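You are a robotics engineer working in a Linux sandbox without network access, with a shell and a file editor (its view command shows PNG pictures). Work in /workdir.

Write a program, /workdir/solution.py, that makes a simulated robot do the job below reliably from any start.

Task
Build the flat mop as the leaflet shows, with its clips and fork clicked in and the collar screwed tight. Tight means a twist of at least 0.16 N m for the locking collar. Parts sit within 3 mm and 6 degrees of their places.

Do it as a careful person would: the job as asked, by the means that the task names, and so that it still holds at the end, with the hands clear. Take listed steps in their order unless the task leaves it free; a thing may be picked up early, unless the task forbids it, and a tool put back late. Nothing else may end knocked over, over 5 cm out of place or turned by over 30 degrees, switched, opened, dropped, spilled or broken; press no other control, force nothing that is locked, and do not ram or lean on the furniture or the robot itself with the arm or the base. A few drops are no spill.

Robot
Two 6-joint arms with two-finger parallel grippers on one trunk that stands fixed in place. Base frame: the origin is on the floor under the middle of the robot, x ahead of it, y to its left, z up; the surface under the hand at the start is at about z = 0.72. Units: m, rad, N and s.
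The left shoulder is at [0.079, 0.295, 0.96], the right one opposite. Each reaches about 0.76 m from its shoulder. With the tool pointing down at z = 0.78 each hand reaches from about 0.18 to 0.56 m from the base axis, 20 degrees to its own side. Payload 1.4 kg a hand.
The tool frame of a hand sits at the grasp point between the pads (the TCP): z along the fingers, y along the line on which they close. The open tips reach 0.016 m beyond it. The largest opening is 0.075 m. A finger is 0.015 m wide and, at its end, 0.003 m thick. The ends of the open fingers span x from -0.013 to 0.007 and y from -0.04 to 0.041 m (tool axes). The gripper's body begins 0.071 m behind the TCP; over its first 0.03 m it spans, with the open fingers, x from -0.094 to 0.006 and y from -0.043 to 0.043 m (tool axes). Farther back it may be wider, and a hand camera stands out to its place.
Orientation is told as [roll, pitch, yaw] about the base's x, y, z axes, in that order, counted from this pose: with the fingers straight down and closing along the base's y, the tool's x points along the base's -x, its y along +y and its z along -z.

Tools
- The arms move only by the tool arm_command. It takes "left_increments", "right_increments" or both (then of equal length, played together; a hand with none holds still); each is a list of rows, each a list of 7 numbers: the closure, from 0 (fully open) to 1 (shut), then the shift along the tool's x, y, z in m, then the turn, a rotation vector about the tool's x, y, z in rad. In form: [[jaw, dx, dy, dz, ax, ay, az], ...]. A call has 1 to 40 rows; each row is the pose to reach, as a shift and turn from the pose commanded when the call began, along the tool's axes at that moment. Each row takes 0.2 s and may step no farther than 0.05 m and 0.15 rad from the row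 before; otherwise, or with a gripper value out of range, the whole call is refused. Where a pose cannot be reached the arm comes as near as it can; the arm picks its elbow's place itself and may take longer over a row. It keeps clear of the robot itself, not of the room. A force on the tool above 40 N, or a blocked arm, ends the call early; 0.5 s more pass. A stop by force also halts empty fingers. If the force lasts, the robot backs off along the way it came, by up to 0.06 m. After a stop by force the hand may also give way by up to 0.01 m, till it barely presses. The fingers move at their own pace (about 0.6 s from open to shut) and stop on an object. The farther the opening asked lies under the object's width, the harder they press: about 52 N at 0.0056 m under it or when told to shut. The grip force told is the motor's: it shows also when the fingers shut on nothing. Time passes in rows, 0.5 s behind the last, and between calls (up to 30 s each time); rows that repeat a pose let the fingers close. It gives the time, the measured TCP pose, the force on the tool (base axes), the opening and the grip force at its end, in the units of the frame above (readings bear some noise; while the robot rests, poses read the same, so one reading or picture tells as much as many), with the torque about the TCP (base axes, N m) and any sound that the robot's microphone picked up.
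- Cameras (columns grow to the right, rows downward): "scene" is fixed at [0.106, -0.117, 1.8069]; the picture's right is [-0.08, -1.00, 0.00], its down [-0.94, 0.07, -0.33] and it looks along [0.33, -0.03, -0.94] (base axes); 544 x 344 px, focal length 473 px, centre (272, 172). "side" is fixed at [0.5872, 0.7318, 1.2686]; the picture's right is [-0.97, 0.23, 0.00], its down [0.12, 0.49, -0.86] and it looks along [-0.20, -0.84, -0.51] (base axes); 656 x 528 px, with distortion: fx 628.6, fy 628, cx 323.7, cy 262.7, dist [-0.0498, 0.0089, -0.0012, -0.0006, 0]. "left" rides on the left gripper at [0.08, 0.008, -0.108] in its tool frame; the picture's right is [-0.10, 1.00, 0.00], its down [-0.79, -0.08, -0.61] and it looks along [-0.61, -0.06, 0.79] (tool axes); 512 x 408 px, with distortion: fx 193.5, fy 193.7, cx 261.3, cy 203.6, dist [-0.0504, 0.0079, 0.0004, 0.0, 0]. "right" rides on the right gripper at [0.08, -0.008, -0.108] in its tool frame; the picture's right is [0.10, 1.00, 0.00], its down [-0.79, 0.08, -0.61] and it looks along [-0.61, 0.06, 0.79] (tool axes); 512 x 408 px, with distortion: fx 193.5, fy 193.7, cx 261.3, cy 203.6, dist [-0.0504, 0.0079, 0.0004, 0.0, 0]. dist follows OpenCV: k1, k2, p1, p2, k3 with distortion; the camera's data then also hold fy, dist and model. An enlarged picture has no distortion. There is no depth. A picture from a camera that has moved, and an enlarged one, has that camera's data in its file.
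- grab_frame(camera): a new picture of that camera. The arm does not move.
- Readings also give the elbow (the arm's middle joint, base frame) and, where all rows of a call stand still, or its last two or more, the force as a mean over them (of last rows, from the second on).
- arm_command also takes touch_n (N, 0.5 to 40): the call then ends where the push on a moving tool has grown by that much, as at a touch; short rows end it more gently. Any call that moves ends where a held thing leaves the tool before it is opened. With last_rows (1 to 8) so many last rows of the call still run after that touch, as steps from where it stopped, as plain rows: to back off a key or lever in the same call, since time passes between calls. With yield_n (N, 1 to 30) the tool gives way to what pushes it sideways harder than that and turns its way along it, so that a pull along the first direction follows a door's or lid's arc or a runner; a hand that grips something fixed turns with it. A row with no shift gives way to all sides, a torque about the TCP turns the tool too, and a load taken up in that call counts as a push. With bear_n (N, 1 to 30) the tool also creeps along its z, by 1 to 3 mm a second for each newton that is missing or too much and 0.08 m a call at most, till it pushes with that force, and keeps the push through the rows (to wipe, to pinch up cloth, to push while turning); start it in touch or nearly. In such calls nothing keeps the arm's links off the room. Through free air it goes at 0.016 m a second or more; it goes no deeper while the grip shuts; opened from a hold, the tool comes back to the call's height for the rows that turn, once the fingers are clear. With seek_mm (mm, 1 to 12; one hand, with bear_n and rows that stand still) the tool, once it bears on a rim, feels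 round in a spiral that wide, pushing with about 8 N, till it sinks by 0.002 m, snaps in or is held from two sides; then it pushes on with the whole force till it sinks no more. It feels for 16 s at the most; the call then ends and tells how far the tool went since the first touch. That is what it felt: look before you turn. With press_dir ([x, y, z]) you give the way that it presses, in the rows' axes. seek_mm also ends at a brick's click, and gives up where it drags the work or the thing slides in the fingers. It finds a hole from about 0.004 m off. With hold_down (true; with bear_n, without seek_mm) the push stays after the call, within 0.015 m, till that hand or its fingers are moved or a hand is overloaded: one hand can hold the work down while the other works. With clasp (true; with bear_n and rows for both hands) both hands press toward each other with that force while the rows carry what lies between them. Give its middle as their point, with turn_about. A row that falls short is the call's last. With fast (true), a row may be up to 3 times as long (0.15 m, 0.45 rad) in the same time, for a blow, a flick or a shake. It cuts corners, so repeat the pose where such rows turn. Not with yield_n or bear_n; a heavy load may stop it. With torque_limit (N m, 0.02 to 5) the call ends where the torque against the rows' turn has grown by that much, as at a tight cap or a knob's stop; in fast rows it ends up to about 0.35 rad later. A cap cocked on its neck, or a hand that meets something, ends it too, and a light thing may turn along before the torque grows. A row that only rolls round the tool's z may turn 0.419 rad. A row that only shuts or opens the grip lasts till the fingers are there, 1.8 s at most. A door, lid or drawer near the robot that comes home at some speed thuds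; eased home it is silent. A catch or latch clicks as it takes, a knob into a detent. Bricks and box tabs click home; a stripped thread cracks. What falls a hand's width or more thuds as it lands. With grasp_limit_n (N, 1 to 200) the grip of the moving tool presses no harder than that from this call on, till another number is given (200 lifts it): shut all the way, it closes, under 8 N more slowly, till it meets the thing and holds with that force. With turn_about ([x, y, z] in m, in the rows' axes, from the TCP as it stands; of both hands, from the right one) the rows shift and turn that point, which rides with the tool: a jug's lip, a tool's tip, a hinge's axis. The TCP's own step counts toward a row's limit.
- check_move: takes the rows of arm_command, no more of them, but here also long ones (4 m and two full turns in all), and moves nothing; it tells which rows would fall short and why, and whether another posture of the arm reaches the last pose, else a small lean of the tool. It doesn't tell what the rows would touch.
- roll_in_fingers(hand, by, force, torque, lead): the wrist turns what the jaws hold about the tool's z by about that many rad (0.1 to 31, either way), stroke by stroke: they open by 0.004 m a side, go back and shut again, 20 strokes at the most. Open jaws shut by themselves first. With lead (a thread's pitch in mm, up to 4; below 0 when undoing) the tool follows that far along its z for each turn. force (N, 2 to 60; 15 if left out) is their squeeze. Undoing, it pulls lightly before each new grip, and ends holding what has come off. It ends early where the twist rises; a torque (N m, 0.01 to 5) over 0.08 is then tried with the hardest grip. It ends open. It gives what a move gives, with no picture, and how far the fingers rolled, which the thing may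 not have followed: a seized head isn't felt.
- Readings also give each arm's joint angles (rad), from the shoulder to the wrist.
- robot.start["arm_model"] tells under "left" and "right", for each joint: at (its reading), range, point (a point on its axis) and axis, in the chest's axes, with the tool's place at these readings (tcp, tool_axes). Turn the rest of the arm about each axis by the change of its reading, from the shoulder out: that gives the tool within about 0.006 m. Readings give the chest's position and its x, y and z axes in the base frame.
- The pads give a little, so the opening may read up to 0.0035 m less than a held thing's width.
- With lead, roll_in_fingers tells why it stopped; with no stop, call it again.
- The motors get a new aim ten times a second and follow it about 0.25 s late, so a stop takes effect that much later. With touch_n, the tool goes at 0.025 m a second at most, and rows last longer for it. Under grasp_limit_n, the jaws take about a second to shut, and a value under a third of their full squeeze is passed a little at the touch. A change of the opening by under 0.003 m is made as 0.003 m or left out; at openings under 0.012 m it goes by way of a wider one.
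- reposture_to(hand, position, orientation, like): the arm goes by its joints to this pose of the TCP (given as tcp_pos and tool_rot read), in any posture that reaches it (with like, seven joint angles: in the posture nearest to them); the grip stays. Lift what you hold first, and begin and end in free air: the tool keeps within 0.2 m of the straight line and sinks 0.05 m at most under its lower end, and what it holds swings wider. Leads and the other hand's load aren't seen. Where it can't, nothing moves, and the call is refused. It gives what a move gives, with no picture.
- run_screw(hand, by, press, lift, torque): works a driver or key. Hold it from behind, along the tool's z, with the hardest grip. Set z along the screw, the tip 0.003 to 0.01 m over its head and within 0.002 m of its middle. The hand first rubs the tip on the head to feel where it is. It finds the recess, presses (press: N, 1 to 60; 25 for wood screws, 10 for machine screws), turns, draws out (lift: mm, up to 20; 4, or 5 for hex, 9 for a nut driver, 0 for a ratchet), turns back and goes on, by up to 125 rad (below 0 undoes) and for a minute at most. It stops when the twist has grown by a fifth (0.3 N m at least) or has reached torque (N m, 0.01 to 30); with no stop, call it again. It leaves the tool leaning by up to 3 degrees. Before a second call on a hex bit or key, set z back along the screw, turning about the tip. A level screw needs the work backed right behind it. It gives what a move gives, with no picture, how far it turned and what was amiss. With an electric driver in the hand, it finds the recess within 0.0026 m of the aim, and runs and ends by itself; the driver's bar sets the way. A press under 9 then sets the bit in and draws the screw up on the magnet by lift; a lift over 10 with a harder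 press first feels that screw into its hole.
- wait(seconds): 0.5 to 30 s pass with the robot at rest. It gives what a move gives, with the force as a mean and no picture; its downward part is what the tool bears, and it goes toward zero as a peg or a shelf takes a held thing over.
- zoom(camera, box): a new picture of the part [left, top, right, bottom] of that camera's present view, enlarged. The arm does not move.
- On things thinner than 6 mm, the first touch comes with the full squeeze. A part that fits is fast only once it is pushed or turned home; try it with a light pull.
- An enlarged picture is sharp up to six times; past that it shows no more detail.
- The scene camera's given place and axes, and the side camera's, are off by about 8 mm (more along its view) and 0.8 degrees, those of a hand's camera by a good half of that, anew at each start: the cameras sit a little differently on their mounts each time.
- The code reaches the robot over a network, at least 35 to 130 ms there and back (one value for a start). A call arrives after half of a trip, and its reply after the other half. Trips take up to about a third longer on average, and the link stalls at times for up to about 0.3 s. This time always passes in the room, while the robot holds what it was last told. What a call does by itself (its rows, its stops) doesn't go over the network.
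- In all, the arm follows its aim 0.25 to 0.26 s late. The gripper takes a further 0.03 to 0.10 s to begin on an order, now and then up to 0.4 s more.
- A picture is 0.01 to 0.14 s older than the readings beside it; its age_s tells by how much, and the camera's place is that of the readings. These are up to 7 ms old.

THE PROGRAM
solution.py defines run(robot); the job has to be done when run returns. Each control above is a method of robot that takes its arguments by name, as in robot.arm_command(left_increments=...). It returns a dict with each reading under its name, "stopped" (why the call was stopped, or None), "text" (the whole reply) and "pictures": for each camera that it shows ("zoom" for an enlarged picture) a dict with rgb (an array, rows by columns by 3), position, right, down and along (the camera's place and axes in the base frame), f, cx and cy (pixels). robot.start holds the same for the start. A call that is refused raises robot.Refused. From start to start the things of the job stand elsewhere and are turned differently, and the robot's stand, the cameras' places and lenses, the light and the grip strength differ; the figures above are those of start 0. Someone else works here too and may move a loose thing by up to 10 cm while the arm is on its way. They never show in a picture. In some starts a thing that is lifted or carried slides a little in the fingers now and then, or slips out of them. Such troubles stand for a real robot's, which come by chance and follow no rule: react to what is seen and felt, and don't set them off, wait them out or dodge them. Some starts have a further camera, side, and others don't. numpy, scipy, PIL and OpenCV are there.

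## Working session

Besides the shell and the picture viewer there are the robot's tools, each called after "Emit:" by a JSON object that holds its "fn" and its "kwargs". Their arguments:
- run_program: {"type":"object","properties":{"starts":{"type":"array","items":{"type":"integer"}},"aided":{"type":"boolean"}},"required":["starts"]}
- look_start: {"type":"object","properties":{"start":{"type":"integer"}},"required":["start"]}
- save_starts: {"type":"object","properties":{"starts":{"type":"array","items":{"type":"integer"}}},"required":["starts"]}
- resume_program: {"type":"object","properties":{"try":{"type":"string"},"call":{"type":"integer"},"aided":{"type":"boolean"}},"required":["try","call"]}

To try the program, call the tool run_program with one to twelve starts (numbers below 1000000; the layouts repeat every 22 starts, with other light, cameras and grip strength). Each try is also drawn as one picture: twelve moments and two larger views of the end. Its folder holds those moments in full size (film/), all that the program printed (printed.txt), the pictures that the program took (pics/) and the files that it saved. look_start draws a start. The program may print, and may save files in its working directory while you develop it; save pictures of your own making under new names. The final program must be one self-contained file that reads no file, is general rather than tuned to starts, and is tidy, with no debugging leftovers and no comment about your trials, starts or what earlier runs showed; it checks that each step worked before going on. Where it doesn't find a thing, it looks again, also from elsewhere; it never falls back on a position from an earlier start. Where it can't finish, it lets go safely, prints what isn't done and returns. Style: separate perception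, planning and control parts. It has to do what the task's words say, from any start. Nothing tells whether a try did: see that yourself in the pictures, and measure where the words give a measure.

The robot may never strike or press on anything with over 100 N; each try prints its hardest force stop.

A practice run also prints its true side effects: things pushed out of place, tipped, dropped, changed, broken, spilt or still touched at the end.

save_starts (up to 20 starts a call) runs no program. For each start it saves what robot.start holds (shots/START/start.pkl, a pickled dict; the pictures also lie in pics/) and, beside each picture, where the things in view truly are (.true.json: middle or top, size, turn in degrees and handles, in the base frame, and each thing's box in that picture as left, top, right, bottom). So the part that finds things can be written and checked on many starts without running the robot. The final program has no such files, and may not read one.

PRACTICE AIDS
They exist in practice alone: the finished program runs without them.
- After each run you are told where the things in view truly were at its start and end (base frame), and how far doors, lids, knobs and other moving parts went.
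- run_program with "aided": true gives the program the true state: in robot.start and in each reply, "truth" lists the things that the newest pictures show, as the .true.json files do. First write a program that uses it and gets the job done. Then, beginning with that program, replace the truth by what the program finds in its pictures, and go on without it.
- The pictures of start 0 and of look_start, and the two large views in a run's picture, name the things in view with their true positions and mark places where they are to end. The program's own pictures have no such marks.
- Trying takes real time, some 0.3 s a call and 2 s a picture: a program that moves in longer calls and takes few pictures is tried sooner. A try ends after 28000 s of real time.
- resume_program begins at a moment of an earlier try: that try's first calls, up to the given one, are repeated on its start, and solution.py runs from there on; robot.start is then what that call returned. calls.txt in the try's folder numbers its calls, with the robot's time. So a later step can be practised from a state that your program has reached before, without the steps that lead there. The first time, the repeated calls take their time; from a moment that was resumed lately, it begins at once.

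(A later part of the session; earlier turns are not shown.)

```bash
cd /workdir; cat src/e_search.py src/e_vision.py
```

```text
# =============================================================================
# Perception: searching the table
# =============================================================================

SURE, GOOD, LIKELY, FAINT = 0.65, 0.45, 0.4, 0.25
CELL = 3 * MM
GRID = np.stack(np.meshgrid(np.arange(0.17, 0.88, CELL), np.arange(-0.9, 0.6, CELL), indexing="ij"), axis=-1)
BLOBS = {LEAFLET: (0.04, 0.035), STAND: (0.035, 0.025), CLIP: (0.014, 0.01),
         FORK: (0.018, 0.015), SOCKET: (0.04, 0.013), PIN: (0.008, 0.008), TUBE: (0.011, 0.009),
         COLLAR: (0.015, 0.014)}


@dataclass(eq=False)
class Thing:
    """A thing with its pose, how well the pictures bore that out, and the shift that frees it of where it is."""
    kind: Kind
    pose: np.ndarray
    score: float = 1.0
    out: np.ndarray = field(default_factory=lambda: 0.03 * Z)

    @property
    def middle(self):
        return apply(self.pose, self.kind.middle)

    @property
    def hull(self):
        return self.kind.hull.moved(self.pose)

    @property
    def solids(self):
        return [solid.moved(self.pose) for solid in self.kind.shape.solids]


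def from_above(view, image, height):
    """An image of the view laid out on the table's grid at a height, and the cells that the view shows."""
    points = np.dstack([GRID, np.full(GRID.shape[:2], TABLE_Z + height)])
    uv = view.project(points)
    shown = view.shows(uv) & ((points - view.eye) @ view.camera[:3, 2] > 0.03)
    return sample(image, uv) * shown, shown


def blobs(kind, view, blockers, most):
    """Places where the view shows a patch of the part's colour and about its size, each after its clearness."""
    height, size = BLOBS[kind]
    like, shown = from_above(view, view.likeness[kind.colour], height)
    inner, outer, known = (cv2.GaussianBlur(image, (0, 0), share * size / CELL)
                           for image, share in ((like, 0.5), (like, 1.6), (shown.astype(np.float32), 1.6)))
    response = (inner - outer / np.maximum(known, 0.3)) * shown
    peaks = (response > 0.12) & (response == cv2.dilate(response, np.ones((2 * int(1.5 * size / CELL) + 1,) * 2)))
    places = np.c_[GRID[peaks], np.full(peaks.sum(), TABLE_Z + height)]
    free = ~hidden([*view.blockers, *blockers], view.eye, places, 6 * MM)
    return sorted(zip(response[peaks][free], places[free]), key=lambda blob: -blob[0])[:most]


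def teal_patches(view):
    """The middles of the largest patches of the plate's colour."""
    like = cv2.GaussianBlur(from_above(view, view.likeness[TEAL], PLATE_TOP)[0], (0, 0), 2)
    outlines = cv2.findContours((like > 0.4).astype(np.uint8), cv2.RETR_EXTERNAL, cv2.CHAIN_APPROX_SIMPLE)[0]
    middles = [cv2.minAreaRect(outline)[0] for outline in sorted(outlines, key=cv2.contourArea, reverse=True)[:3]]
    return [np.r_[GRID[int(row), int(column)], TABLE_Z + PLATE_TOP] for column, row in middles]


def floor_at(things, place):
    """The height over the table of what a part lies on at a place."""
    hulls = [thing.hull for thing in things if thing.kind in (PLATE, STAND)]
    return max((hull.high[2] - TABLE_Z for hull in hulls if hull.distance(np.r_[place[:2], hull.high[2] - MM]) < 0), default=0)


def grounded(kind, T, view, floor):
    """The pose moved along the line of sight till the thing lies on a floor that far over the table."""
    ray = apply(T, kind.middle) - view.eye
    drop = TABLE_Z + floor - apply(T, kind.hull.corners)[:, 2].min()
    return shift(ray * drop / min(ray[2], -0.3 * np.linalg.norm(ray))) @ T


def search(kind, views, known, most, rests=1, doubt=3.0, found=(), mistaken=()):
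    """The things of a kind that the views show apart from the known ones, with those found before; clearest first.

    A find counts less where one has proved mistaken before.
    """
    found, blockers = list(found), [solid for thing in known for solid in thing.solids]
    places = [(*blob, view) for view in views for blob in blobs(kind, view, blockers, most + 2)]
    for _, place, view in sorted(places, key=lambda item: -item[0])[:3 * most + 6]:
        sure = [thing for thing in found if thing.score > SURE]
        if len(sure) >= most:
            break
        if any(np.linalg.norm((thing.middle - place)[:2]) < 0.035 for thing in sure):
            continue
        radius = 0.01 + 0.45 * BLOBS[kind][1] + kind.radius / 4
        floor = floor_at(known, place)
        poses = [shift(floor * Z) @ T for T in rest_poses(kind, place, rests)]
        fit = find_near(kind, poses, view, radius, doubt, blockers)
        new = Thing(kind, grounded(kind, fit.pose, view, floor), fit.score * standing_out(kind, fit.pose, view))
        new.score *= 0.6 ** sum(old.kind is kind and np.linalg.norm(old.middle - new.middle) < 0.02 for old in mistaken)
        same = [thing for thing in found if np.linalg.norm((thing.middle - new.middle)[:2]) < max(0.027, kind.radius)]
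        if all(new.score > thing.score for thing in same):
            found = [thing for thing in found if thing not in same] + [new]
    return sorted(found, key=lambda thing: -thing.score)


def find_tube(views, stand, known, may_lie):
    """The tube: in its stand, unless it may have been dropped and is seen lying."""
    lying = search(TUBE, views, known, 1) if may_lie else []
    upright = Thing(TUBE, stand.pose @ shift(STAND_FLOOR * Z), SURE, (STAND_HEIGHT + 0.01) * Z)
    return [max(lying + [upright], key=lambda thing: thing.score)]


def standing_out(kind, T, view):
    """How much of the shape's outline has another colour beside it."""
    edges = visible_edges(kind.shape, T, view)
    ours = edges.outline & (edges.colour == kind.colour)
    if not ours.any():
        return 0.0
    beside = edges.points + 2 * (edges.outside - edges.points)
    return 1 - 0.6 * view.like(edges.colour[ours], view.project(apply(T, beside[ours]))).mean()


def bare_table(views):
    """The cells in which some view shows nothing but the table."""
    bare = np.zeros(GRID.shape[:2], bool)
    for view in views:
        red, blue, light = view.tints
        plain = (np.abs(blue - red) < 0.11) & (np.abs(red) < 0.07) & (light > -1.2)
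        bare |= from_above(view, plain.astype(np.float32), 0)[0] > 0.5
    return cv2.medianBlur(bare.astype(np.uint8), 5) > 0


def right_edge(bare):
    """The y at which the table ends on the right, where a wall may stand."""
    share = bare[(GRID[:, 0, 0] > 0.25) & (GRID[:, 0, 0] < 0.58)].mean(axis=0)
    solid = np.convolve(share > 0.45, np.ones(15), "full")[14:] == 15
    return GRID[0, solid.argmax(), 1]


def hole_darkness(T, view):
    """How much darker the view is in the socket's cross hole than around it; middling if it shows none."""
    eye = apply(inv(T), view.eye)
    centre = np.array([np.sign(eye[0]) * 11.8 * MM, 0, HINGE_HEIGHT - FORK_BASE])
    if abs(unit(eye - centre)[0]) < 0.3:
        return 0.15
    inside, around = (np.median(sample(view.tints[2], view.project(apply(T, centre + ring(r, 0, 12) @ ALONG_X.T))))
                      for r in mm(1.3, 5.5))
    return float(around - inside)
# =============================================================================
# Perception: the cameras and what is known of the table
# =============================================================================

def camera_pose(picture):
    axes = np.c_[picture["right"], picture["down"], picture["along"]]
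    return pose(Rotation.from_matrix(axes).as_matrix(), picture["position"])


def around(point, radius):
    return point + radius * np.vstack([np.eye(3), -np.eye(3)])


def table_patch(xs, ys):
    return np.array(list(itertools.product(xs, ys, (TABLE_Z, TABLE_Z + 0.05))))


class Cameras:
    """Takes enlarged pictures of chosen places and gives each one its camera's true pose."""

    def __init__(self, link, arms):
        self.link, self.arms = link, arms
        self.lenses = {name: link.readings["pictures"][name] for name in ("scene", *HANDS)}
        self.mounts = {name: camera_pose(lens) for name, lens in self.lenses.items()}
        for hand, arm in arms.items():
            self.mounts[hand] = inv(arm.reading) @ self.mounts[hand]
        self.chromas = {name: (0.0, 0.0) for name in self.lenses}

    def pose(self, name):
        return self.arms[name].tool @ self.mounts[name] if name in HANDS else self.mounts[name]

    def frame(self, name, points):
        """The part of the camera's plain picture that holds these points."""
        lens = self.lenses[name]
        size = np.array(lens["rgb"].shape[1::-1])
        if points is None:
            return [0, 0, *map(int, size)]
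        local = apply(inv(self.pose(name)), points)
        rays = np.clip(local[:, :2] / np.maximum(local[:, 2:], 0.01), -1.6, 1.6)
        k1, k2 = lens.get("dist", (0, 0))[:2]
        squares = (rays**2).sum(axis=1, keepdims=True)
        uv = np.clip((lens["cx"], lens["cy"]) + lens["f"] * rays * (1 + k1 * squares + k2 * squares**2), 0, size)
        half = size / 2 * np.clip((np.ptp(uv, axis=0) / size).max(), 1 / 6, 1)
        middle = np.clip((uv.min(axis=0) + uv.max(axis=0)) / 2, half, size - half)
        return [int(v) for v in np.r_[middle - half, middle + half]]

    def look(self, name, points=None):
        reply = self.link.call("zoom", camera=name, box=self.frame(name, points))
        picture, blockers = reply["pictures"]["zoom"], []
        for hand, arm in self.arms.items():
            if hand == name or name not in HANDS:
                solids = finger_solids(arm.width) + (HAND_BODY[:1] if hand == name else HAND_BODY)
                blockers += [solid.moved(arm.tool) for solid in solids]
        return View(picture["rgb"], self.pose(name), picture["f"], (picture["cx"] - 0.5, picture["cy"] - 0.5),
                    self.chromas[name], blockers)

    def balance(self, name):
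        """Learns the table's colour in this camera's pictures; gives its whole view."""
        view = self.look(name)
        uv = view.project(disc(0.2, 0.01) + (0.45, -0.1, TABLE_Z))
        self.chromas[name] = view.table_chroma = np.median(chroma(sample(view.image, uv[view.shows(uv)])), axis=1)
        return view

    def fit_mount(self, hand):
        """Corrects a hand camera's place by the open fingers that it shows; tells whether they were clear."""
        arm = self.arms[hand]
        view = self.look(hand, apply(arm.tool, mm((20, 57, 10), (-20, -57, 10))))
        view.camera, view.blockers = self.mounts[hand], []
        fit = fit_fingertips(view, arm.width)
        if fit.support > 0.8:
            self.mounts[hand] = inv(fit.pose) @ self.mounts[hand]
        return fit.support > 0.8

    def tiles(self, name):
        """Views that together cover the table."""
        return [self.look(name, table_patch(xs, (y - 0.23, y + 0.23)))
                for y in (-0.45, -0.08, 0.29) for xs in ((0.2, 0.52), (0.46, 0.8))]


class World:
    """Where the plate, the parts and the things around them are."""

    def __init__(self, calibration):
        self.calibration = calibration
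        self.built, self.loose = [], []
        self.stand = self.leaflet = self.bare = None
        self.wall = -0.55

    @property
    def plate(self):
        return self.calibration.plate()

    def built_things(self):
        return [Thing(PLATE, self.plate)] + [Thing(kind, self.plate @ seat) for kind, seat in self.built]

    def fixtures(self):
        return self.built_things() + [thing for thing in (self.stand, self.leaflet) if thing]

    def assembly(self):
        """The shape of the plate with the parts on it; those that may lie loosely only block the view."""
        return sum(((kind.shape if kind in (CLIP, FORK, SOCKET) else kind.shape.faceless(3 * MM)).moved(seat)
                    for kind, seat in self.built), PLATE.shape)

    def free_seats(self, step):
        return [seat for seat in step.seats if not any(seat is taken for _, taken in self.built)]

    def obstacles(self, without=None):
        solids = [box((-1, -2, 0), (2, self.wall + 0.01, 2)), box((-1, 0.58, 0), (2, 2, 1.05))]
        solids += [solid for thing in self.built_things() for solid in thing.solids]
        solids += [thing.hull.grown(5 * MM) for thing in self.loose if thing is not without]
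        return solids + [thing.hull.grown(margin) for thing, margin in ((self.stand, 2 * MM), (self.leaflet, 0.015)) if thing]

    def blockers(self, without=None):
        return [solid for thing in self.fixtures() + self.loose if thing is not without for solid in thing.solids]


@dataclass
class Load:
    """A part in a hand, with its poses: where it lay, and in the tool's frame as last seen and as gripped or slid to."""
    hand: str
    kind: Kind
    width: float
    lay: np.ndarray
    pose: np.ndarray
    gripped: np.ndarray
    troubles: int = 0

    @property
    def cloud(self):
        return apply(self.pose, self.kind.cloud)

    @property
    def grasp(self):
        return Grasp(inv(self.pose), self.width)


def find_plate(cameras, wide):
    """The plate's pose as the scene camera sees it."""
    fits = []
    for place in teal_patches(wide):
        view = cameras.look("scene", around(place, 0.19))
        fits.append(find_near(PLATE, rest_poses(PLATE, place), view, 0.06, 10))
        if fits[-1].score > SURE:
            break
    best = max(fits, key=lambda fit: fit.score, default=None)
    if best is None or best.score < LIKELY:
        raise Trouble("the plate is not in sight")
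    return best.pose


def fit_plate(cameras, world, hand, radius=0.0, close_ups=(), load=None):
    """Fits the plate in a hand's view; with a radius, it is first searched for that far around its last place."""
    arm, T = cameras.arms[hand], world.plate
    views = [cameras.look(hand, np.vstack([around(corner, 0.01 + radius) for corner in world.built_things()[0].hull.corners])),
             *close_ups]
    things = world.loose + [world.stand] + [load and Thing(load.kind, arm.tool @ load.pose)]
    blockers = [solid for thing in things if thing for solid in thing.solids]
    shape, starts = world.assembly(), [T]
    if radius:
        turned, grain = [T @ turn(Z * a * radius) for a in (-4, -2, 0, 2, 4)], max(3 * MM, radius / 6)
        starts += match(shape, turned, disc(radius, grain), views[0], grain, blockers, keep=2)
    if radius > 0.02:
        starts.append(find_near(PLATE, turned[1:4], views[0], radius, 10, blockers).pose)
    fit = max((fit_edges(shape, T, views, belief(0.01, 0.05), 4 * MM, blockers) for T in starts), key=lambda fit: fit.score)
    if fit.score < 0.45:
        raise Trouble("the plate is not where it was")
    return fit


def sight_plate(cameras, world, hand, *hints):
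    """Fits the plate in a hand's view, which corrects both its place and the arm's errors; gives its pose."""
    arm, fit = cameras.arms[hand], fit_plate(cameras, world, hand, *hints)
    in_tool = inv(arm.tool) @ fit.pose
    world.calibration.update(hand, arm.reading, fit)
    return arm.tool @ in_tool


def sight_load(view, tool, load, blockers=()):
    """The load as a view shows it in the fingers, where it may have slid or swung."""
    pads, held = tool @ shift(PADS), shift(-PADS) @ load.gripped
    shape = load.kind.shape.moved(held)
    prior = belief(mm(1.5, 0.5, 1.5), 0.5 * DEG, tool[:3, :3])
    kept = fit_edges(shape, tool @ load.pose @ inv(held), [view], prior, 2.5 * MM, blockers, pads)
    swung = [pads @ turn(Y * a * DEG) for a in range(-42, 43, 6)]
    starts = match(shape, swung, disc(0.014, 2 * MM, tool[:3, 0], tool[:3, 2]), view, 2 * MM, blockers)
    prior = belief(mm(3, 0.5, 3), np.array([0.7, 3, 0.7]) * DEG, tool[:3, :3])
    slid = max((fit_edges(shape, T, [view], prior, 3 * MM, blockers) for T in starts), key=lambda fit: fit.score, default=kept)
    note("   slid?", kept.score, slid.score, gap(pads, slid.pose)[:3] @ tool[:3, :3] * 1000, gap(pads, slid.pose)[3:] @ tool[:3, 1] / DEG)
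    fit = slid if slid.score > kept.score + (0.25 if load.kind is COLLAR else 0.15) else kept
    if fit.score < 0.35:
        raise Trouble(f"the {load.kind.name} is not seen in the fingers")
    seen = inv(tool) @ fit.pose @ held
    return replace(load, pose=seen, gripped=load.gripped if fit is kept else seen)


def sight_thing(cameras, world, hand, thing, radius):
    """The fit of a loose thing within the radius of its last place, in a hand's view."""
    kind, blockers = thing.kind, world.blockers(thing)
    view = cameras.look(hand, np.vstack([around(corner, radius + 0.005) for corner in thing.hull.corners]))
    lean = 2 * DEG if kind is TUBE else 0.6 * DEG
    prior = belief((0.02, 0.02, 2.5 * MM), (lean, lean, 0.3))
    turns = (0,) if not kind.period and thing.pose[2, 2] > 0.9 else (-10, 0, 10)
    poses = [turn(Z * a * DEG, thing.middle) @ thing.pose for a in turns]
    fits = [fit_edges(kind.shape, T, [view], prior, 3 * MM, blockers)
            for T in match(kind.shape, poses, disc(radius, 2 * MM), view, 2 * MM, blockers, keep=2)]
    if kind is not TUBE and all(fit.score < 0.7 for fit in fits):
        fits.append(find_near(kind, rest_poses(kind, thing.middle, 1), view, radius, 2, blockers))
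    fit = max(fits, key=lambda fit: fit.score, default=None)
    if fit is None or fit.score < LIKELY:
        raise Trouble(f"the {kind.name} is not where it was")
    if kind is SOCKET and abs(fit.pose[2, 2]) > 0.9:
        across = fit_edges(kind.shape, fit.pose @ turn(Z * np.pi / 2), [view], prior, 2 * MM, blockers)
        fit = max((fit, across), key=lambda fit: hole_darkness(fit.pose, view))
    return fit


def sight_tube(view, foot, blockers):
    """The pose of the tube, which leans by its play over the pose of its foot."""
    fits = []
    for T in match(TUBE.shape, [foot], disc(0.02, 1.5 * MM), view, 1.5 * MM, blockers):
        T = pose(align(Z, apply(T, TUBE_LENGTH * Z) - foot[:3, 3]) @ foot[:3, :3], foot[:3, 3])
        fits.append(fit_edges(TUBE.shape, T, [view], belief(1.5 * MM, 4 * DEG), 2 * MM, blockers, foot))
    fit = max(fits, key=lambda fit: fit.score, default=None)
    if fit is None or fit.score < LIKELY or angle(fit.pose[:3, 2], Z) > 5 * DEG:
        raise Trouble("the tube is not seen in the socket")
    return fit.pose


def sight_seated(view, step, seat, blockers):
    """The fit of a part in its seat or anywhere on the last of its way there."""
    kind, way = step.kind, seat[:3, :3] @ step.way
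    rolled = [seat @ turn(X * a * DEG) for a in (range(-40, 41, 10) if kind is PIN else [0])]
    starts = match(kind.shape, rolled, np.outer(np.arange(-min(step.depth, 0.04), 2 * MM, 1.5 * MM), way), view, 1.5 * MM, blockers)
    prior = belief(2 * MM, np.array([10 if kind is PIN else 2, 2, 2]) * DEG, seat[:3, :3])
    fit = fit_edges(kind.shape, seat, [view], prior, 2.5 * MM, blockers)
    for T in starts:
        other = fit_edges(kind.shape, T, [view], prior, 2.5 * MM, blockers)
        fit = other if other.score > fit.score + 0.05 else fit
    return fit
```

```bash
cd /workdir; cat src/f_planning.py src/g_transfer.py
```

```text
# =============================================================================
# Planning: room to move
# =============================================================================

BODY_MARGIN = 3 * MM
LINK_BALLS = ([(1, Z * z, 0.05) for z in np.linspace(0, UPPER_ARM, 6)]
              + [(2, rot(-Y * FOREARM_BEND)[:, 2] * z + X * -0.02, 0.05) for z in np.linspace(0, FOREARM, 8)]
              + [(3, mm(0, 0, 20), 0.045), (3, mm(-60, 0, 74), 0.045), (3, mm(-60, 0, 30), 0.04)])
HAND_BALLS = [(6, mm(*point), radius * MM) for *point, radius in (
    (-44, 0, -165, 45), (-44, 0, -115, 50), (-70, 0, -70, 62), (-15, 0, -70, 62), (-20, 0, -20, 55),
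    (20, 0, -122, 25), (55, 0, -122, 25), (91, 0, -121, 30))]
FURNITURE = [box((-0.15, -0.44, 0), (0.165, 0.44, 0.875)), box((-0.07, -0.05, 0), (0.03, 0.05, 2)),
             box((-1, -2, 0), (2, 2, TABLE_Z))]
JOINT_ROOM, SPARE_REACH = 0.05, 0.006


def balls(frames, layout):
    """The centres (..., n, 3) and radii of balls that ride on an arm's links."""
    link, offset, radius = (np.array(column) for column in zip(*layout))
    frames = frames[..., link, :, :]
    return (frames[..., :3, :3] @ offset[..., None])[..., 0] + frames[..., :3, 3], radius


class Space:
    """The room that one arm has among solids and beside the other arm."""

    def __init__(self, hand, calibration, solids, other_joints):
        self.hand, self.calibration, self.solids = hand, calibration, FURNITURE + list(solids)
        self.other = balls(links(other_hand(hand), other_joints), LINK_BALLS + HAND_BALLS)

    def strain(self, poses):
        """For tool poses (..., 4, 4): 0 with room in all joints, more near a limit, infinite out of reach."""
        q, spare = self.calibration.posture(self.hand, poses)
        room = np.delete(np.minimum(q - JOINT_LOW, JOINT_HIGH - q), 2, axis=-1).min(axis=-1)
        strain = ramp(room, 0.3, JOINT_ROOM) ** 2 + ramp(spare, 0.05, SPARE_REACH) ** 2 + 10 * ramp(spare, 0.026, SPARE_REACH) ** 2
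        return np.where((room > JOINT_ROOM) & (spare > SPARE_REACH), strain, np.inf)

    def clearance(self, q, width, load=None, enough=0.03):
        """For joint angles (m, 6): how far arm, hand and load (points in the tool frame) stay from everything."""
        frames = links(self.hand, np.atleast_2d(q))
        local = hand_cloud(width) if load is None else np.vstack([hand_cloud(width), load])
        centres, radii = balls(frames, LINK_BALLS[2:])
        points = np.concatenate([centres, local @ frames[:, 6, :3, :3].transpose(0, 2, 1) + frames[:, 6, None, :3, 3]], 1)
        radii = np.r_[radii, np.full(len(BODY_CLOUD), BODY_MARGIN), np.zeros(len(local) - len(BODY_CLOUD))]
        low, high = (points - radii[:, None]).min(axis=1) - enough, (points + radii[:, None]).max(axis=1) + enough
        least = np.full(len(points), enough)
        for solid in self.solids:
            near = ((solid.low < high) & (solid.high > low)).all(axis=1)
            if near.any():
                least[near] = np.minimum(least[near], (solid.distance(points[near]) - radii).min(axis=1))
        outer = np.r_[:len(LINK_BALLS) - 2, len(LINK_BALLS) - 2:len(radii):7]
        apart = cdist(points[:, outer].reshape(-1, 3), self.other[0]).reshape(len(points), len(outer), -1)
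        return np.minimum(least, (apart - radii[outer, None] - self.other[1]).min(axis=(1, 2)) - 0.015)

    def clearance_at(self, poses, width, load=None):
        """The clearance at tool poses (..., 4, 4)."""
        q = inverse(self.hand, poses)[0]
        return self.clearance(q.reshape(-1, 6), width, load).reshape(q.shape[:-1])

    def admits(self, tool, width):
        """Whether the hand can be at a pose, if only just."""
        return self.calibration.posture(self.hand, tool)[1] > 0 and self.clearance_at(tool, width) > -3 * MM

    def route(self, start, goal, width, load, margin):
        """Joint angles to pass through from start to goal, or None: the shortest free way in a lazy roadmap."""
        ends = np.array([start, goal])
        tools = forward(self.hand, ends)
        allowed = np.minimum(self.clearance(ends, width, load), margin) - 2 * MM
        nodes = [start, goal]
        for T in tools:
            inward = unit((ARM_BASE[self.hand] - T[:3, 3]) * (1, 1, 0))
            for step in (0.04 * Z, 0.09 * Z, 0.16 * Z + 0.04 * inward, 0.1 * Z + 0.1 * inward, -0.07 * T[:3, 2],
                         -0.14 * T[:3, 2]):
                q, spare = inverse(self.hand, shift(step) @ T)
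                nodes += [q] if spare > 0 else []
        chance = np.random.default_rng(0)
        nodes += list(start + (goal - start) * chance.random((60, 1))
                      + chance.normal((0, -0.35, 0, 0, 0, 0), (0.35, 0.3, 0.3, 0.3, 0.2, 0.3), (60, 6)))
        nodes = np.clip(nodes, JOINT_LOW + 0.05, JOINT_HIGH - 0.05)
        nodes[:, 2] = np.maximum(nodes[:, 2], FOREARM_BEND + 0.35)
        nodes[:2] = ends

        def free(q):
            places = forward(self.hand, q)[:, None, :3, 3]
            needed = (allowed + 0.15 * np.linalg.norm(places - tools[:, :3, 3], axis=-1)).min(axis=1)
            return self.clearance(q, width, load) > np.minimum(needed, margin)

        nodes = nodes[np.r_[True, True, free(nodes[2:])]]
        length = joint_distance(nodes[:, None], nodes)
        cost, checked = length + 0.05, set()
        for _ in range(300):
            before = dijkstra(cost, indices=0, return_predecessors=True)[1]
            if before[1] < 0:
                break
            path = [1]
            while path[0] != 0:
                path.insert(0, before[path[0]])
            for a, b in zip(path, path[1:]):
                if (a, b) not in checked:
                    checked.add((a, b))
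                    if not free(np.linspace(nodes[a], nodes[b], int(length[a, b] / 0.015) + 3)[1:-1]).all():
                        cost[a, b] = cost[b, a] = np.inf
                        break
            else:
                return nodes[path]
        return None


def joint_distance(a, b):
    """About how far the hand's parts travel between two postures."""
    return np.linalg.norm((a - b) * (0.5, 0.5, 0.45, 0.25, 0.18, 0.12), axis=-1)


def other_hand(hand):
    return HANDS[hand == "left"]


def parked(hand, inward=-0.35):
    """Joint angles with the arm folded back, its camera looking down, and turned that far toward the middle."""
    return np.array([-inward if hand == "left" else inward, -0.75, 2.2, 1.05, 0, 0])


def viewpoints(space, target, distances, width, count=400):
    """Free joint angles at which the hand's camera sees a target past the fingers, the nearest distances first."""
    chance, sight, found = np.random.default_rng(1), unit((-0.35, 0, 0.94)), []
    for distance in distances:
        yaws = heading(target - ARM_BASE[space.hand]) + chance.uniform(-1.4, 1.4, count)
        R = spins(Z, yaws) @ spins(-Y, chance.uniform(-0.5, 0.9, count)) @ TOOL_DOWN
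        poses = transforms(R, target - R @ (CAMERA + distance * sight))
        poses = poses[space.strain(poses) < 0.7][:40]
        if len(poses):
            found += list(inverse(space.hand, poses[space.clearance_at(poses, width) >= 0.03])[0])
        if len(found) >= 25:
            break
    return found


def beside(space, tool, load, point):
    """A pose near the tool's from which its camera sees the most around a point past the load and the fingers."""
    poses = np.array([shift(offset) @ tool for offset in np.vstack([ring(r, 0.006, 12) for r in (0.035, 0.05)])])
    solids = finger_solids(load.width) + [load.kind.hull.moved(load.pose)]
    spots = np.vstack([point + ring(0.012, z, 8) for z in (0, -0.022)])
    unseen = np.array([hidden(solids, CAMERA, apply(inv(T), spots), 2 * MM).mean() for T in poses])
    cost = 3 * unseen + 0.3 * space.strain(poses) + 10 * np.linalg.norm((poses - tool)[:, :3, 3], axis=1)
    return poses[np.where(space.clearance_at(poses, load.width, load.cloud) > 5 * MM, cost, np.inf).argmin()]
# =============================================================================
# Planning: how a part gets to its seat
# =============================================================================

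HOVER, STAND_OFF, FINGER_GAP = mm(4, 60, 20)
REGRASP_COST = 2.5
HAND_OUTLINE = hand_cloud(0.03)[ConvexHull(hand_cloud(0.03)).vertices]


@dataclass(eq=False)
class Station:
    """A pose in which a part lies or may be put, the shift that frees it from there, and what a visit costs extra."""
    pose: np.ndarray
    out: np.ndarray
    seat: np.ndarray = None
    final: bool = False
    cost: float = 0.0


@dataclass
class Visit:
    """A hand at a station, with the part's pose there and the grasp on it."""
    hand: str
    station: Station
    pose: np.ndarray
    grasp: Grasp

    @property
    def tool(self):
        return self.pose @ self.grasp.tool


def seat_stations(world, step):
    return [Station(world.plate @ seat, -(step.depth + HOVER) * (world.plate @ seat)[:3, :3] @ step.way, seat, True)
            for seat in world.free_seats(step)]


def free_spots(world, radius, most, without=None):
    """Bare places on the table with that much room around them, spread out, the roomiest first."""
    room = cv2.distanceTransform(world.bare.astype(np.uint8), cv2.DIST_L2, 3)[::5, ::5].ravel() * CELL
    places = GRID[::5, ::5].reshape(-1, 2)
    keep = (room > radius) & (np.abs(places[:, 0] - 0.45) < 0.19) & (np.abs(places[:, 1]) < 0.5)
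    places = np.c_[places[keep], np.full(keep.sum(), TABLE_Z + 0.01)]
    apart = np.min([solid.distance(places) for solid in world.obstacles(without)], axis=0)
    spots = []
    for k in np.argsort(-np.minimum(apart, 0.07) + 0.1 * np.abs(places[:, 0] - 0.42) + 0.03 * np.abs(places[:, 1])):
        if apart[k] > radius + 0.012 and all(np.linalg.norm(places[k] - spot) > 0.07 for spot in spots):
            spots.append(places[k])
    return spots[:most]


def relay_stations(world, kind, without=None, overturned=False):
    """Where a part can be put down to be taken anew; one that lies overturned may have to be laid on its side."""
    rests = {FORK: kind.rests[:2], TUBE: []}.get(kind, kind.rests[:1])
    spots = free_spots(world, 0.012 + kind.radius / 2, 14, without)
    places = list(itertools.product(spots, rests))
    if overturned and kind is not TUBE:
        places += itertools.product(spots[:5], kind.rests[2:])
    poses = [shift((*spot[:2], 0)) @ turn(Z * yaw) @ rest for spot, rest in places
             for yaw in np.arange(0, max(kind.period if rest[2, 2] > 0.99 else 6.28, 0.1), 30 * DEG)]
    if kind is COLLAR:
        poses.append(world.stand.pose @ shift(STAND_HEIGHT * Z))
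    return [Station(T, 0.02 * Z) for T in poses]


class Transfer:
    """Finds the cheapest chain of grasps over stations to a seat. Collisions are checked only where it matters."""

    def __init__(self, kind, stations, spaces, grasps):
        self.stations, self.spaces, self.grasps = stations, spaces, grasps
        self.parts = np.array([station.pose for station in stations])[:, None] @ kind.twins
        self.holds = np.array([grasp.tool for grasp in grasps])
        self.final = np.array([station.final for station in stations])
        self.outs = np.array([station.out for station in stations])
        self.cost = np.full((len(spaces), *self.parts.shape[:2], len(grasps)), np.inf)
        self.checked = np.zeros(self.cost.shape, bool)
        heights = (np.einsum("vi,gij->vgj", part[:, 2], self.holds) for part in self.parts)
        index = np.nonzero([(z[..., 2] < 0.2) & ((z[..., :3] @ HAND_OUTLINE.T).min(-1) + z[..., 3] > TABLE_Z) for z in heights])
        tools = self.parts[index[:2]] @ self.holds[index[2]]
        tilt, sight = np.arccos(np.clip(-tools[:, 2, 2], -1, 1)), np.arccos(-tools[:, 2, :3] @ unit(PADS - CAMERA))
        awkward = (tilt**2 + 0.6 * ramp(sight, 50 * DEG, 90 * DEG)) * (1 + self.final[index[0]])
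        awkward += np.array([grasp.cost for grasp in grasps])[index[2]] / 2
        awkward += np.array([station.cost for station in stations])[index[0]]
        for cost, space in zip(self.cost, spaces):
            cost[index] = awkward + space.strain(self.ways(tools, self.outs[index[0]])).max(axis=1) * 0.6

    @staticmethod
    def ways(tools, outs):
        """For tool poses at stations (n, 4, 4): these, and the ends of the ways with the part and without it."""
        poses = np.repeat(tools[:, None], 3, axis=1)
        poses[:, 1, :3, 3] += outs
        poses[:, 2, :3, 3] -= STAND_OFF * tools[:, :3, 2]
        return poses

    def check(self, h, s, g, rank):
        """Adds the collisions to the costs of a hand's most promising visits at a station, among grasps like g."""
        width, space = self.grasps[g].width, self.spaces[h]
        unlike = np.array([grasp.width != width for grasp in self.grasps])
        rank = np.where(self.checked[h, s] | unlike, np.inf, self.cost[h, s] + rank)
        rank[:, g] -= 0.3
        order = np.argsort(rank, axis=None)[:8]
        v, g = np.unravel_index(order[np.isfinite(rank.ravel()[order])], rank.shape)
        there, shut, opened = self.ways(self.parts[s, v] @ self.holds[g], self.outs[s]).swapaxes(0, 1)
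        clear = np.minimum(space.clearance_at(np.linspace(there, shut, 3), width),
                           space.clearance_at(np.linspace(there, opened, 3), width + FINGER_GAP)).min(axis=0)
        self.cost[h, s, v, g] += np.where(clear > 0.5 * MM, ramp(clear, 5 * MM, 0), np.inf)
        self.checked[h, s, v, g] = True

    def first_visit(self, starts=1, held=None):
        """The visit that picks the part up at one of the first stations or, given (hand, grasp) as indices, puts it down."""
        for _ in range(400):
            visits = self.cost.min(axis=2)
            value = np.where(self.final, 0, np.inf)
            for _ in range(4):
                carried = (visits + value[:, None]).min(axis=1)
                value = np.where(self.final, 0, REGRASP_COST + (visits + carried[:, None]).min(axis=(0, 2)))
            carried = (visits + value[:, None]).min(axis=1)
            chain, s, grip = [], value[:starts].argmin(), held
            self.total = carried[held] if held else value[s] - REGRASP_COST
            if not np.isfinite(self.total):
                break
            while not chain or not self.final[s]:
                if grip is None:
                    grip = np.unravel_index((visits[:, s] + carried).argmin(), carried.shape)
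                    chain.append((grip[0], s, grip[1], carried[grip[0]]))
                (h, g), before = grip, s
                s = (visits[h, :, g] + value).argmin()
                chain.append((h, s, g, visits[h, before] if len(chain) else np.where(np.arange(len(self.grasps)) == g, 0, np.inf)))
                grip = None
            open_ones = [(h, s, g, rank) for h, s, g, rank in chain if not self.checked[h, s, self.cost[h, s, :, g].argmin(), g]]
            if not open_ones:
                self.chain = [Visit(self.spaces[h].hand, self.stations[s], self.parts[s, self.cost[h, s, :, g].argmin()],
                                    self.grasps[g]) for h, s, g, _ in chain]
                return self.chain[0]
            for entry in open_ones:
                self.check(*entry)
        raise Trouble("no way to the seat was found")


def spaces_for(world, without=None):
    return [Space(hand, world.calibration, world.obstacles(without), parked(other_hand(hand))) for hand in HANDS]


def goals(world, step, kind, T, without=None):
    """The stations for a part that has the pose T. Without a step, any place where it stands as usual will do."""
    relays = relay_stations(world, kind, without, overturned=T[2, 2] < -0.3)
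    if step:
        return seat_stations(world, step) + relays
    return [replace(station, final=abs(station.pose[2, 2] - kind.rests[0][2, 2]) < 0.1) for station in relays]


def plan_pick(world, step, thing):
    """The visit that takes a loose part on its way to a step's seat, or aside.

    Where there is no other way, the fingers come crooked to a part with flat sides, which turns as they close.
    """
    kind, starts = thing.kind, [Station(thing.pose, thing.out)]
    if kind in (FORK, PIN) and thing.hull.low[2] < TABLE_Z + 4 * MM:
        pivot = apply(thing.pose @ kind.grasps[0].tool, PADS)
        starts += [Station(turn(Z * a * DEG, pivot) @ thing.pose, thing.out, cost=2 + abs(a) / 10)
                   for a in (-33, -22, -11, 11, 22, 33)]
    stations = starts + goals(world, step, kind, thing.pose, thing if step else None)
    return Transfer(kind, stations, spaces_for(world, thing), kind.grasps).first_visit(len(starts))


def plan_place(world, step, load):
    """The visit that puts a held part into a step's seat, or down on the way there, or aside."""
    stations, grasps = goals(world, step, load.kind, load.lay), [load.grasp] + load.kind.grasps
    return Transfer(load.kind, stations, spaces_for(world), grasps).first_visit(held=(HANDS.index(load.hand), 0))


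def plan_clearing(world, step, thing):
    """The loose neighbour that keeps the hands from a part."""
    others = [other for other in world.loose if other is not thing and other.kind is not TUBE]
    for other in sorted(others, key=lambda other: np.linalg.norm(other.middle - thing.middle))[:3]:
        cleared = copy(world)
        cleared.loose = [kept for kept in world.loose if kept is not other]
        with suppress(Trouble):
            plan_pick(cleared, step, thing)
            return other
    raise Trouble(f"no hand can take the {thing.kind.name}")


def plan_press(world, step, seat):
    """The visit in which fingertips push a part into its seat with the least give in the arm."""
    part, choices = world.plate @ seat, []
    way = part[:3, :3] @ step.way
    for space in spaces_for(world):
        for T in part @ step.kind.twins:
            tools = T @ np.array([press.tool for press in step.presses])
            for press, tool, strain in zip(step.presses, tools, space.strain(tools) + space.strain(shift(-0.03 * way) @ tools)):
                if strain < np.inf:
                    lead = give(space.hand, inverse(space.hand, tool)[0], apply(tool, FINGER_REACH * Z), -20 * Z)
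                    choices.append((10 * np.abs(lead).max() + 0.3 * strain, space, Visit(space.hand, None, T, press)))
    for _, space, visit in sorted(choices, key=lambda choice: choice[0]):
        poses = np.array([shift(-back * way) @ visit.tool for back in mm(7, 30)])
        if space.clearance_at(poses, visit.grasp.width).min() > 4 * MM:
            return visit
    raise Trouble(f"no hand can push on the {step.kind.name}")


def plan_orbit(world, collar):
    """The hand and its poses, in the collar's frame, for the longest clockwise stroke round the tube."""
    yaws, best = np.arange(360, 0, -6) * DEG, (0, None, None)
    for space in spaces_for(world):
        for tilt in np.r_[-80:-40:5, 45:81:5] * DEG:
            R = spins(Z, yaws) @ rot(-Y * tilt) @ TOOL_DOWN
            local = transforms(R, COLLAR_GRIP * Z - R @ PADS)
            strain = space.strain(collar @ local)
            free = strain < 0.8
            if free.sum() > best[0]:
                poses = collar @ local[free]
                clear = np.minimum(space.clearance_at(poses, COLLAR_WIDTH + FINGER_GAP),
                                   space.clearance_at(poses @ shift(-0.04 * Z), COLLAR_WIDTH + FINGER_GAP))
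                free[free] = clear > 6 * MM
                smooth = np.abs(np.diff(inverse(space.hand, collar @ local)[0], axis=0, append=0)).max(axis=1) < 0.3
                smooth[-1] = True
                for start in np.flatnonzero(free):
                    count = np.argmin(np.r_[np.roll(free & np.roll(smooth, 1), -start)[:25], False])
                    if count > best[0]:
                        best = count, space.hand, np.roll(local, -start, axis=0)[:count]
    if best[0] < 4:
        raise Trouble("no hand can turn the collar")
    return best[1:]
```

```bash
cd /workdir; cat src/h_control.py src/i_worker.py
```

```text
# =============================================================================
# Control: the arms
# =============================================================================

ROW_SHIFT, ROW_TURN, MOST_ROWS = 0.04, 0.11, 40


def eased(count):
    """Shares of a way for that many rows, the first and last ones shorter."""
    steps = np.minimum(np.minimum(np.arange(count), np.arange(count)[::-1]) + 1.0, 2)
    return np.cumsum(steps) / steps.sum()


def joint_rows(hand, start, goal, pace=1.0):
    shares = np.linspace(0, 1, 41)
    T = forward(hand, start + np.outer(shares, goal - start))
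    turns = Rotation.from_matrix(T[1:, :3, :3] @ T[:-1, :3, :3].transpose(0, 2, 1)).magnitude()
    effort = np.maximum(np.linalg.norm(np.diff(T[:, :3, 3], axis=0), axis=1) / ROW_SHIFT, turns / ROW_TURN) / pace
    effort = np.r_[0, np.cumsum(effort + 1e-9)]
    shares = np.interp(eased(int(effort[-1]) + 2) * effort[-1], effort, shares)
    return list(forward(hand, start + np.outer(shares, goal - start)))


class Arm:
    """One soft arm. It is told true poses, which its calibration turns into those of its readings.

    Its aim is the pose last commanded; the sounds heard during its calls are kept.
    """

    def __init__(self, link, hand, calibration):
        self.link, self.hand, self.calibration = link, hand, calibration
        self.closure, self.aim, self.heard = 1 - self.width / WIDEST, self.reading, []

    def read(self, name):
        return np.array(self.link.readings[f"{self.hand}_{name}"], float)

    @property
    def reading(self):
        return pose(Rotation.from_euler("xyz", self.read("tool_rot")).as_matrix() @ TOOL_DOWN, self.read("tcp_pos"))

    @property
    def tool(self):
        return self.calibration.tool(self.hand, self.reading)

    @property
    def joints(self):
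        return inverse(self.hand, self.tool)[0]

    @property
    def width(self):
        return float(self.read("gripper_width"))

    @property
    def push(self):
        """The force that the tool exerts."""
        return -self.read("wrist_force")

    def posture(self, tool=None):
        """The joint readings, now or when the tool has this pose."""
        return (inverse(self.hand, self.reading) if tool is None else self.calibration.posture(self.hand, tool))[0]

    def play(self, aims, may_stop=False, **options):
        """Runs through the aims in as many calls as they need; tells whether nothing stopped the arm."""
        while len(aims):
            steps = inv(self.aim) @ np.array(aims[:MOST_ROWS])
            turns = Rotation.from_matrix(steps[:, :3, :3]).as_rotvec()
            count = np.argmax(np.r_[np.linalg.norm(turns, axis=1), np.inf] > 2)
            rows = np.c_[np.full(len(steps), np.clip(self.closure, 0, 1)), steps[:, :3, 3], turns][:count]
            reply = self.link.call("arm_command", **{f"{self.hand}_increments": rows.tolist()}, **options)
            self.heard += re.findall(r"heard: (.*)", reply["text"])
            self.aim, aims = aims[count - 1], aims[count:]
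            if reply["stopped"] or "out of reach" in reply["text"]:
                self.aim = self.reading
            if reply["stopped"]:
                if not may_stop:
                    raise Trouble(f"the {self.hand} arm {reply['stopped']}")
                return False
        return True

    def follow(self, postures, pace=1.0, **options):
        postures = [inverse(self.hand, self.aim)[0], *postures]
        aims = [T for a, b in zip(postures, postures[1:]) for T in joint_rows(self.hand, a, b, pace)]
        return self.play(aims + aims[-1:] * 2, **options)

    def travel(self, route):
        self.follow([self.posture(T) for T in forward(self.hand, route[1:])])

    def slide(self, tool, step=0.012):
        """Goes straight to a pose, keeping the lead that the joints' aims have now."""
        start, q = self.tool, self.posture()
        lead, way = inverse(self.hand, self.aim)[0] - q, gap(start, tool)
        count = int(max(np.linalg.norm(way[:3]) / step, np.linalg.norm(way[3:]) / (0.6 * ROW_TURN),
                        np.abs(self.posture(tool) - q).max() / (8 * step))) + 1
        aims = [forward(self.hand, self.posture(nudge(start, way * (k + 1) / count)) + lead) for k in range(count)]
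        self.play(aims + aims[-1:] * 2)

    def exert(self, force, point, torque=0 * Z, anchor=None):
        """Leans on what the hand touches so as to exert about this force at a point; tells whether the arm could."""
        q = self.posture(anchor)
        return self.follow([q + give(self.hand, q, point, force, torque)], 0.3, may_stop=True)

    def relax(self):
        self.follow([self.posture()], 0.4)

    def open_to(self, width):
        self.closure = 1 - min(width, WIDEST) / WIDEST
        self.play([self.aim])

    def clicked(self):
        return any("snap" in sound or "click" in sound for sound in self.heard[-1:])

    @contextmanager
    def way_back(self, width=None):
        """If the work within fails, the hand goes back to where it is now, first opening to the width if one is given."""
        start = self.tool
        try:
            yield
        except Trouble:
            self.relax()
            if width:
                self.open_to(width)
            self.slide(start, 0.006)
            raise


class Approach:
    """Stops of an arm near one pose, each with a run-up in which every joint moves as it will along the way.

    So play and friction act alike at each stop, and what the aim must lead by is learnt from the earlier ones.
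    """

    def __init__(self, arm, tool, way):
        back = arm.posture(shift(-0.012 * unit(way)) @ tool) - arm.posture(tool)
        self.arm, self.way, self.leads = arm, unit(way), []
        self.run_up = np.where(back < -0.002, -1, 1) * np.clip(np.abs(back), 0.018, 0.07)

    def settle(self, tool, tolerance=np.inf, point=PADS):
        """Comes to the pose, again and again till a point of the tool is that near its line."""
        arm, goal = self.arm, self.arm.posture(tool)
        for attempt in range(6):
            aim = goal + (np.mean(self.leads[-4:], axis=0) if self.leads else 0)
            arm.follow([aim + self.run_up, aim + self.run_up, aim], 0.5)
            self.leads.append(aim - arm.posture())
            miss = apply(arm.tool, point) - apply(tool, point)
            note("   settle", miss * 1000)
            if np.hypot(np.linalg.norm(np.cross(miss, self.way)), miss @ self.way / 4) < tolerance * (1 + attempt / 4):
                break


class Link:
    """The connection to the robot, with its newest readings."""

    def __init__(self, robot):
        self.robot, self.readings = robot, robot.start

    def call(self, name, **arguments):
        try:
            reply = getattr(self.robot, name)(**arguments)
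        except self.robot.Refused as refusal:
            raise Trouble(f"{name} was refused: {refusal}") from refusal
        if "left_tcp_pos" in reply:
            self.readings = reply
        return reply
# =============================================================================
# Control: looking around, taking and putting down
# =============================================================================

class Worker:
    """Moves the arms among the things on the table and keeps the world up to date."""

    def __init__(self, robot):
        self.link, calibration = Link(robot), Calibration()
        self.arms = {hand: Arm(self.link, hand, calibration) for hand in HANDS}
        self.cameras, self.world = Cameras(self.link, self.arms), World(calibration)
        self.load = None
        self.unknown, self.mistaken = [], []
        self.looked_from = {hand: [parked(hand)] for hand in HANDS}

    def space(self, hand):
        return Space(hand, self.world.calibration, self.world.obstacles() + self.unknown, self.arms[other_hand(hand)].joints)

    def cargo(self, hand):
        return self.load.cloud if self.load and self.load.hand == hand else None

    def travel(self, hand, joints):
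        arm, space = self.arms[hand], self.space(hand)
        for margin in mm(22, 13, 7):
            route = space.route(arm.joints, joints, arm.width, self.cargo(hand), margin)
            if route is not None:
                return arm.travel(route)
        raise Trouble(f"the {hand} arm finds no free way")

    def park(self, *hands):
        for hand in hands:
            if joint_distance(self.arms[hand].joints, parked(hand)) > 0.03:
                self.travel(hand, parked(hand))

    @contextmanager
    def overlooking(self, hand):
        """Turns a parked hand's camera to the middle of the table for a while."""
        self.travel(hand, parked(hand, 0.3))
        yield
        self.park(hand)

    def go(self, hand, tool):
        self.park(other_hand(hand))
        self.travel(hand, inverse(hand, tool)[0])

    def free_hands(self, point):
        """The hands that hold nothing, the one nearer to a point first."""
        return sorted((hand for hand in HANDS if self.cargo(hand) is None), key=lambda hand: np.linalg.norm(point - ARM_BASE[hand]))

    def look_at(self, target, distances, hands=None):
        """Brings a hand's camera to a target, from a posture unlike the last ones; gives the hand."""
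        for hand in hands or self.free_hands(target):
            self.park(other_hand(hand))
            choices = viewpoints(self.space(hand), target, distances, self.arms[hand].width)
            if choices:
                earlier = self.looked_from[hand]
                earlier.append(max(choices, key=lambda q: min(np.linalg.norm(q - other) for other in earlier[-4:])))
                self.travel(hand, earlier[-1])
                return hand
        raise Trouble("no hand gets a view of the place")

    @contextmanager
    def keeping_high(self):
        """Keeps the arms above the parts, while it is not known where they lie."""
        self.unknown = [box((0.15, -1, 0), (1, 1, TABLE_Z + 0.085))]
        if self.world.stand:
            self.unknown.append(drum(((0.04, 0), (0.04, 0.23)), self.world.stand.pose, 12))
        try:
            yield
        finally:
            self.unknown = []

    def wake(self):
        """Parks the arms over whatever lies below them, and fits the cameras and the arms to the scene."""
        world, cameras = self.world, self.cameras
        for hand, arm in self.arms.items():
            self.unknown = [box((0.3, -1, 0), (1, 1, min(arm.tool[2, 3] - 0.03, 0.99)))]
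            world.wall = min(-0.62, arm.tool[1, 3] - 0.1)
            if arm.width < WIDEST - 2 * MM:
                arm.open_to(WIDEST)
            self.park(hand)
        wide = cameras.balance("scene")
        world.calibration.loosen_plate(0, find_plate(cameras, wide))
        seen, mounted = world.plate, {}
        for hand in HANDS:
            with self.overlooking(hand), suppress(Trouble):
                cameras.balance(hand)
                mounted[hand] = cameras.fit_mount(hand)
                sight_plate(cameras, world, hand, 0.05)
        wide.camera = cameras.mounts["scene"] = shift((world.plate - seen)[:3, 3]) @ cameras.mounts["scene"]
        views = cameras.tiles("scene") + [cameras.look("right")]
        world.leaflet = next(iter(search(LEAFLET, [wide], world.built_things(), 1, doubt=10)), None)
        world.stand = next(iter(search(STAND, views, world.built_things(), 1, doubt=6)), None)
        world.wall = right_edge(bare_table(views))
        with self.keeping_high():
            for hand, count in itertools.product(HANDS[::-1], range(4)):
                with suppress(Trouble):
                    self.look_at(world.plate[:3, 3], (0.25, 0.3, 0.36, 0.43, 0.5), [hand])
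                    mounted[hand] = mounted[hand] or cameras.fit_mount(hand)
                    sight_plate(cameras, world, hand, 0.03 if count < 2 else 0.012)
            self.park(*HANDS)

    def outlooks(self):
        """Sets of views of the table: from the scene camera first, then from the hands at more and more places."""
        cameras = self.cameras
        views = cameras.tiles("scene")
        self.world.bare = bare_table(views + [cameras.look("right")])
        yield views
        for hand in HANDS[::-1]:
            with self.overlooking(hand):
                views = cameras.tiles(hand)
            yield views
        for y, x in itertools.product((-0.42, -0.12, 0.18), (0.35, 0.6)):
            with suppress(Trouble):
                with self.keeping_high():
                    hand = self.look_at(np.array([x, y, TABLE_Z]), (0.3, 0.36, 0.43, 0.5))
                yield [cameras.look(hand, table_patch((x - 0.16, x + 0.16), (y - 0.18, y + 0.18)))]

    def relocate_plate(self):
        """Finds the plate anew with the scene camera, whose place is then corrected by a hand's view of it."""
        world, cameras = self.world, self.cameras
        seen = PLATE.twin_near(find_plate(cameras, cameras.look("scene")), world.plate)
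        world.calibration.loosen_plate(0.02, seen)
        for hand in self.free_hands(seen[:3, 3]):
            with self.overlooking(hand), suppress(Trouble):
                sight_plate(cameras, world, hand, 0.03)
                break
        correction = nudge(shift(seen[:3, 3]), gap(seen, world.plate) * (1, 1, 1, 0, 0, 1)) @ shift(-seen[:3, 3])
        cameras.mounts["scene"] = correction @ cameras.mounts["scene"]

    def survey(self, kinds, rests=1):
        """Finds the plate, the stand and the loose parts of these kinds, in the first so many of their rests."""
        world = self.world
        self.park(*HANDS)
        world.loose = []
        self.relocate_plate()
        found = {kind: [] for kind in (STAND, TUBE, CLIP, COLLAR, PIN, FORK, SOCKET) if kind in kinds or kind is STAND}
        for views in self.outlooks():
            known = world.built_things() + [world.leaflet] * bool(world.leaflet)
            for kind in found:
                count = max(kinds.count(kind), 1)
                if kind is TUBE and found[STAND]:
                    found[TUBE] = find_tube(views, found[STAND][0], known, rests != 1)
                elif sum(thing.score > GOOD for thing in found[kind]) < count:
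                    found[kind] = search(kind, views, known, count, rests, found=found[kind], mistaken=self.mistaken)
                known += [thing for thing in found[kind][:count] if thing.score > FAINT]
            world.stand = next((thing for thing in known if thing.kind is STAND), world.stand)
            world.loose = [thing for thing in known if thing.kind in kinds and thing in found[thing.kind]]
            if found[STAND] and sum(thing.score > GOOD for thing in world.loose) == len(kinds):
                break
        world.wall = min([world.wall] + [thing.hull.low[1] - 0.04 for thing in world.fixtures() + world.loose
                                         if thing.score > GOOD and thing.kind is not LEAFLET])

    def examine(self, thing):
        """Measures a loose thing's pose from nearby."""
        hand = self.look_at(thing.middle, (0.17, 0.21, 0.26, 0.32, 0.4))
        self.measure(thing, hand, 0.025)

    def measure(self, thing, hand, radius):
        try:
            seen = sight_thing(self.cameras, self.world, hand, thing, radius).pose
        except Trouble:
            self.mistaken.append(thing)
            raise
        thing.pose = thing.kind.twin_near(seen, thing.pose)

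    def pick(self, visit, thing):
        """Takes a part as a visit says, after a close look at it; tells whether it lay as the visit supposed."""
        arm, planned = self.arms[visit.hand], thing.pose
        self.park(other_hand(arm.hand))
        arm.open_to(visit.grasp.width + FINGER_GAP)
        hover = visit.tool @ shift(-STAND_OFF * Z)
        self.go(arm.hand, hover)
        approach = Approach(arm, hover, hover[:3, 2])
        approach.settle(hover)
        self.measure(thing, arm.hand, 0.02)
        tool = thing.pose @ inv(planned) @ visit.tool
        change = gap(visit.tool, tool)
        if np.linalg.norm(change[:3]) > 10 * MM or np.linalg.norm(change[3:]) > 6 * DEG:
            return False
        approach.settle(tool @ shift(-STAND_OFF * Z), 1 * MM)
        with arm.way_back(visit.grasp.width + FINGER_GAP):
            arm.slide(tool, 0.006)
            note("pick miss", gap(tool, arm.tool)[:3] * 1000)
            if np.linalg.norm(gap(arm.tool, tool)[:3]) > 5 * MM:
                raise Trouble(f"the fingers met something on the way to the {thing.kind.name}")
            off = gap(shift(PADS), inv(arm.tool) @ tool @ shift(PADS)) * (1, 0, 1, 0, 1, 0)
            arm.open_to(0)
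            if abs(arm.width + 1.5 * MM - visit.grasp.width) > 5 * MM:
                raise Trouble(f"the fingers missed the {thing.kind.name}")
        self.world.loose.remove(thing)
        in_hand = nudge(shift(PADS), off) @ shift(-PADS) @ inv(visit.grasp.tool)
        self.load = Load(arm.hand, thing.kind, visit.grasp.width, thing.pose, in_hand, in_hand)
        arm.slide(shift(visit.station.out) @ arm.tool, 0.008)
        self.check_load()
        return True

    def holds(self):
        return self.load is not None and abs(self.arms[self.load.hand].width + 1.5 * MM - self.load.width) < 8 * MM

    def check_load(self, also=()):
        """Measures how the part sits in the fingers; gives the view, which also holds the further points."""
        load, arm = self.load, self.arms[self.load.hand]
        if not self.holds():
            raise Trouble(f"the {load.kind.name} has slipped out of the fingers")
        corners = apply(arm.tool @ load.pose, load.kind.hull.corners)
        view = self.cameras.look(load.hand, np.vstack([around(point, 0.012) for point in (*corners, *also)]))
        self.load = sight_load(view, arm.tool, load, self.world.blockers())
        return view

    def let_go(self):
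        """Opens the fingers and draws them back."""
        load, self.load = self.load, None
        arm = self.arms[load.hand]
        arm.open_to(load.width + FINGER_GAP * 0.8)
        arm.slide(arm.tool @ shift(-STAND_OFF * Z), 0.008)

    def put_down(self, visit):
        """Sets the held part down at a station on the way, and looks where it has come to lie."""
        arm = self.arms[visit.hand]
        self.go(arm.hand, shift(visit.station.out) @ visit.tool)
        with suppress(Trouble):
            self.check_load()
        tool = visit.pose @ inv(self.load.pose)
        Approach(arm, tool, -Z).settle(shift(0.01 * Z) @ tool, 2 * MM)
        arm.slide(shift(-3 * MM * Z) @ tool, 0.002)
        note("down", gap(tool, arm.tool)[:3] * 1000, arm.push)
        arm.relax()
        thing = Thing(self.load.kind, visit.pose)
        self.let_go()
        self.world.loose.append(thing)
        self.measure(thing, arm.hand, 0.01)
```

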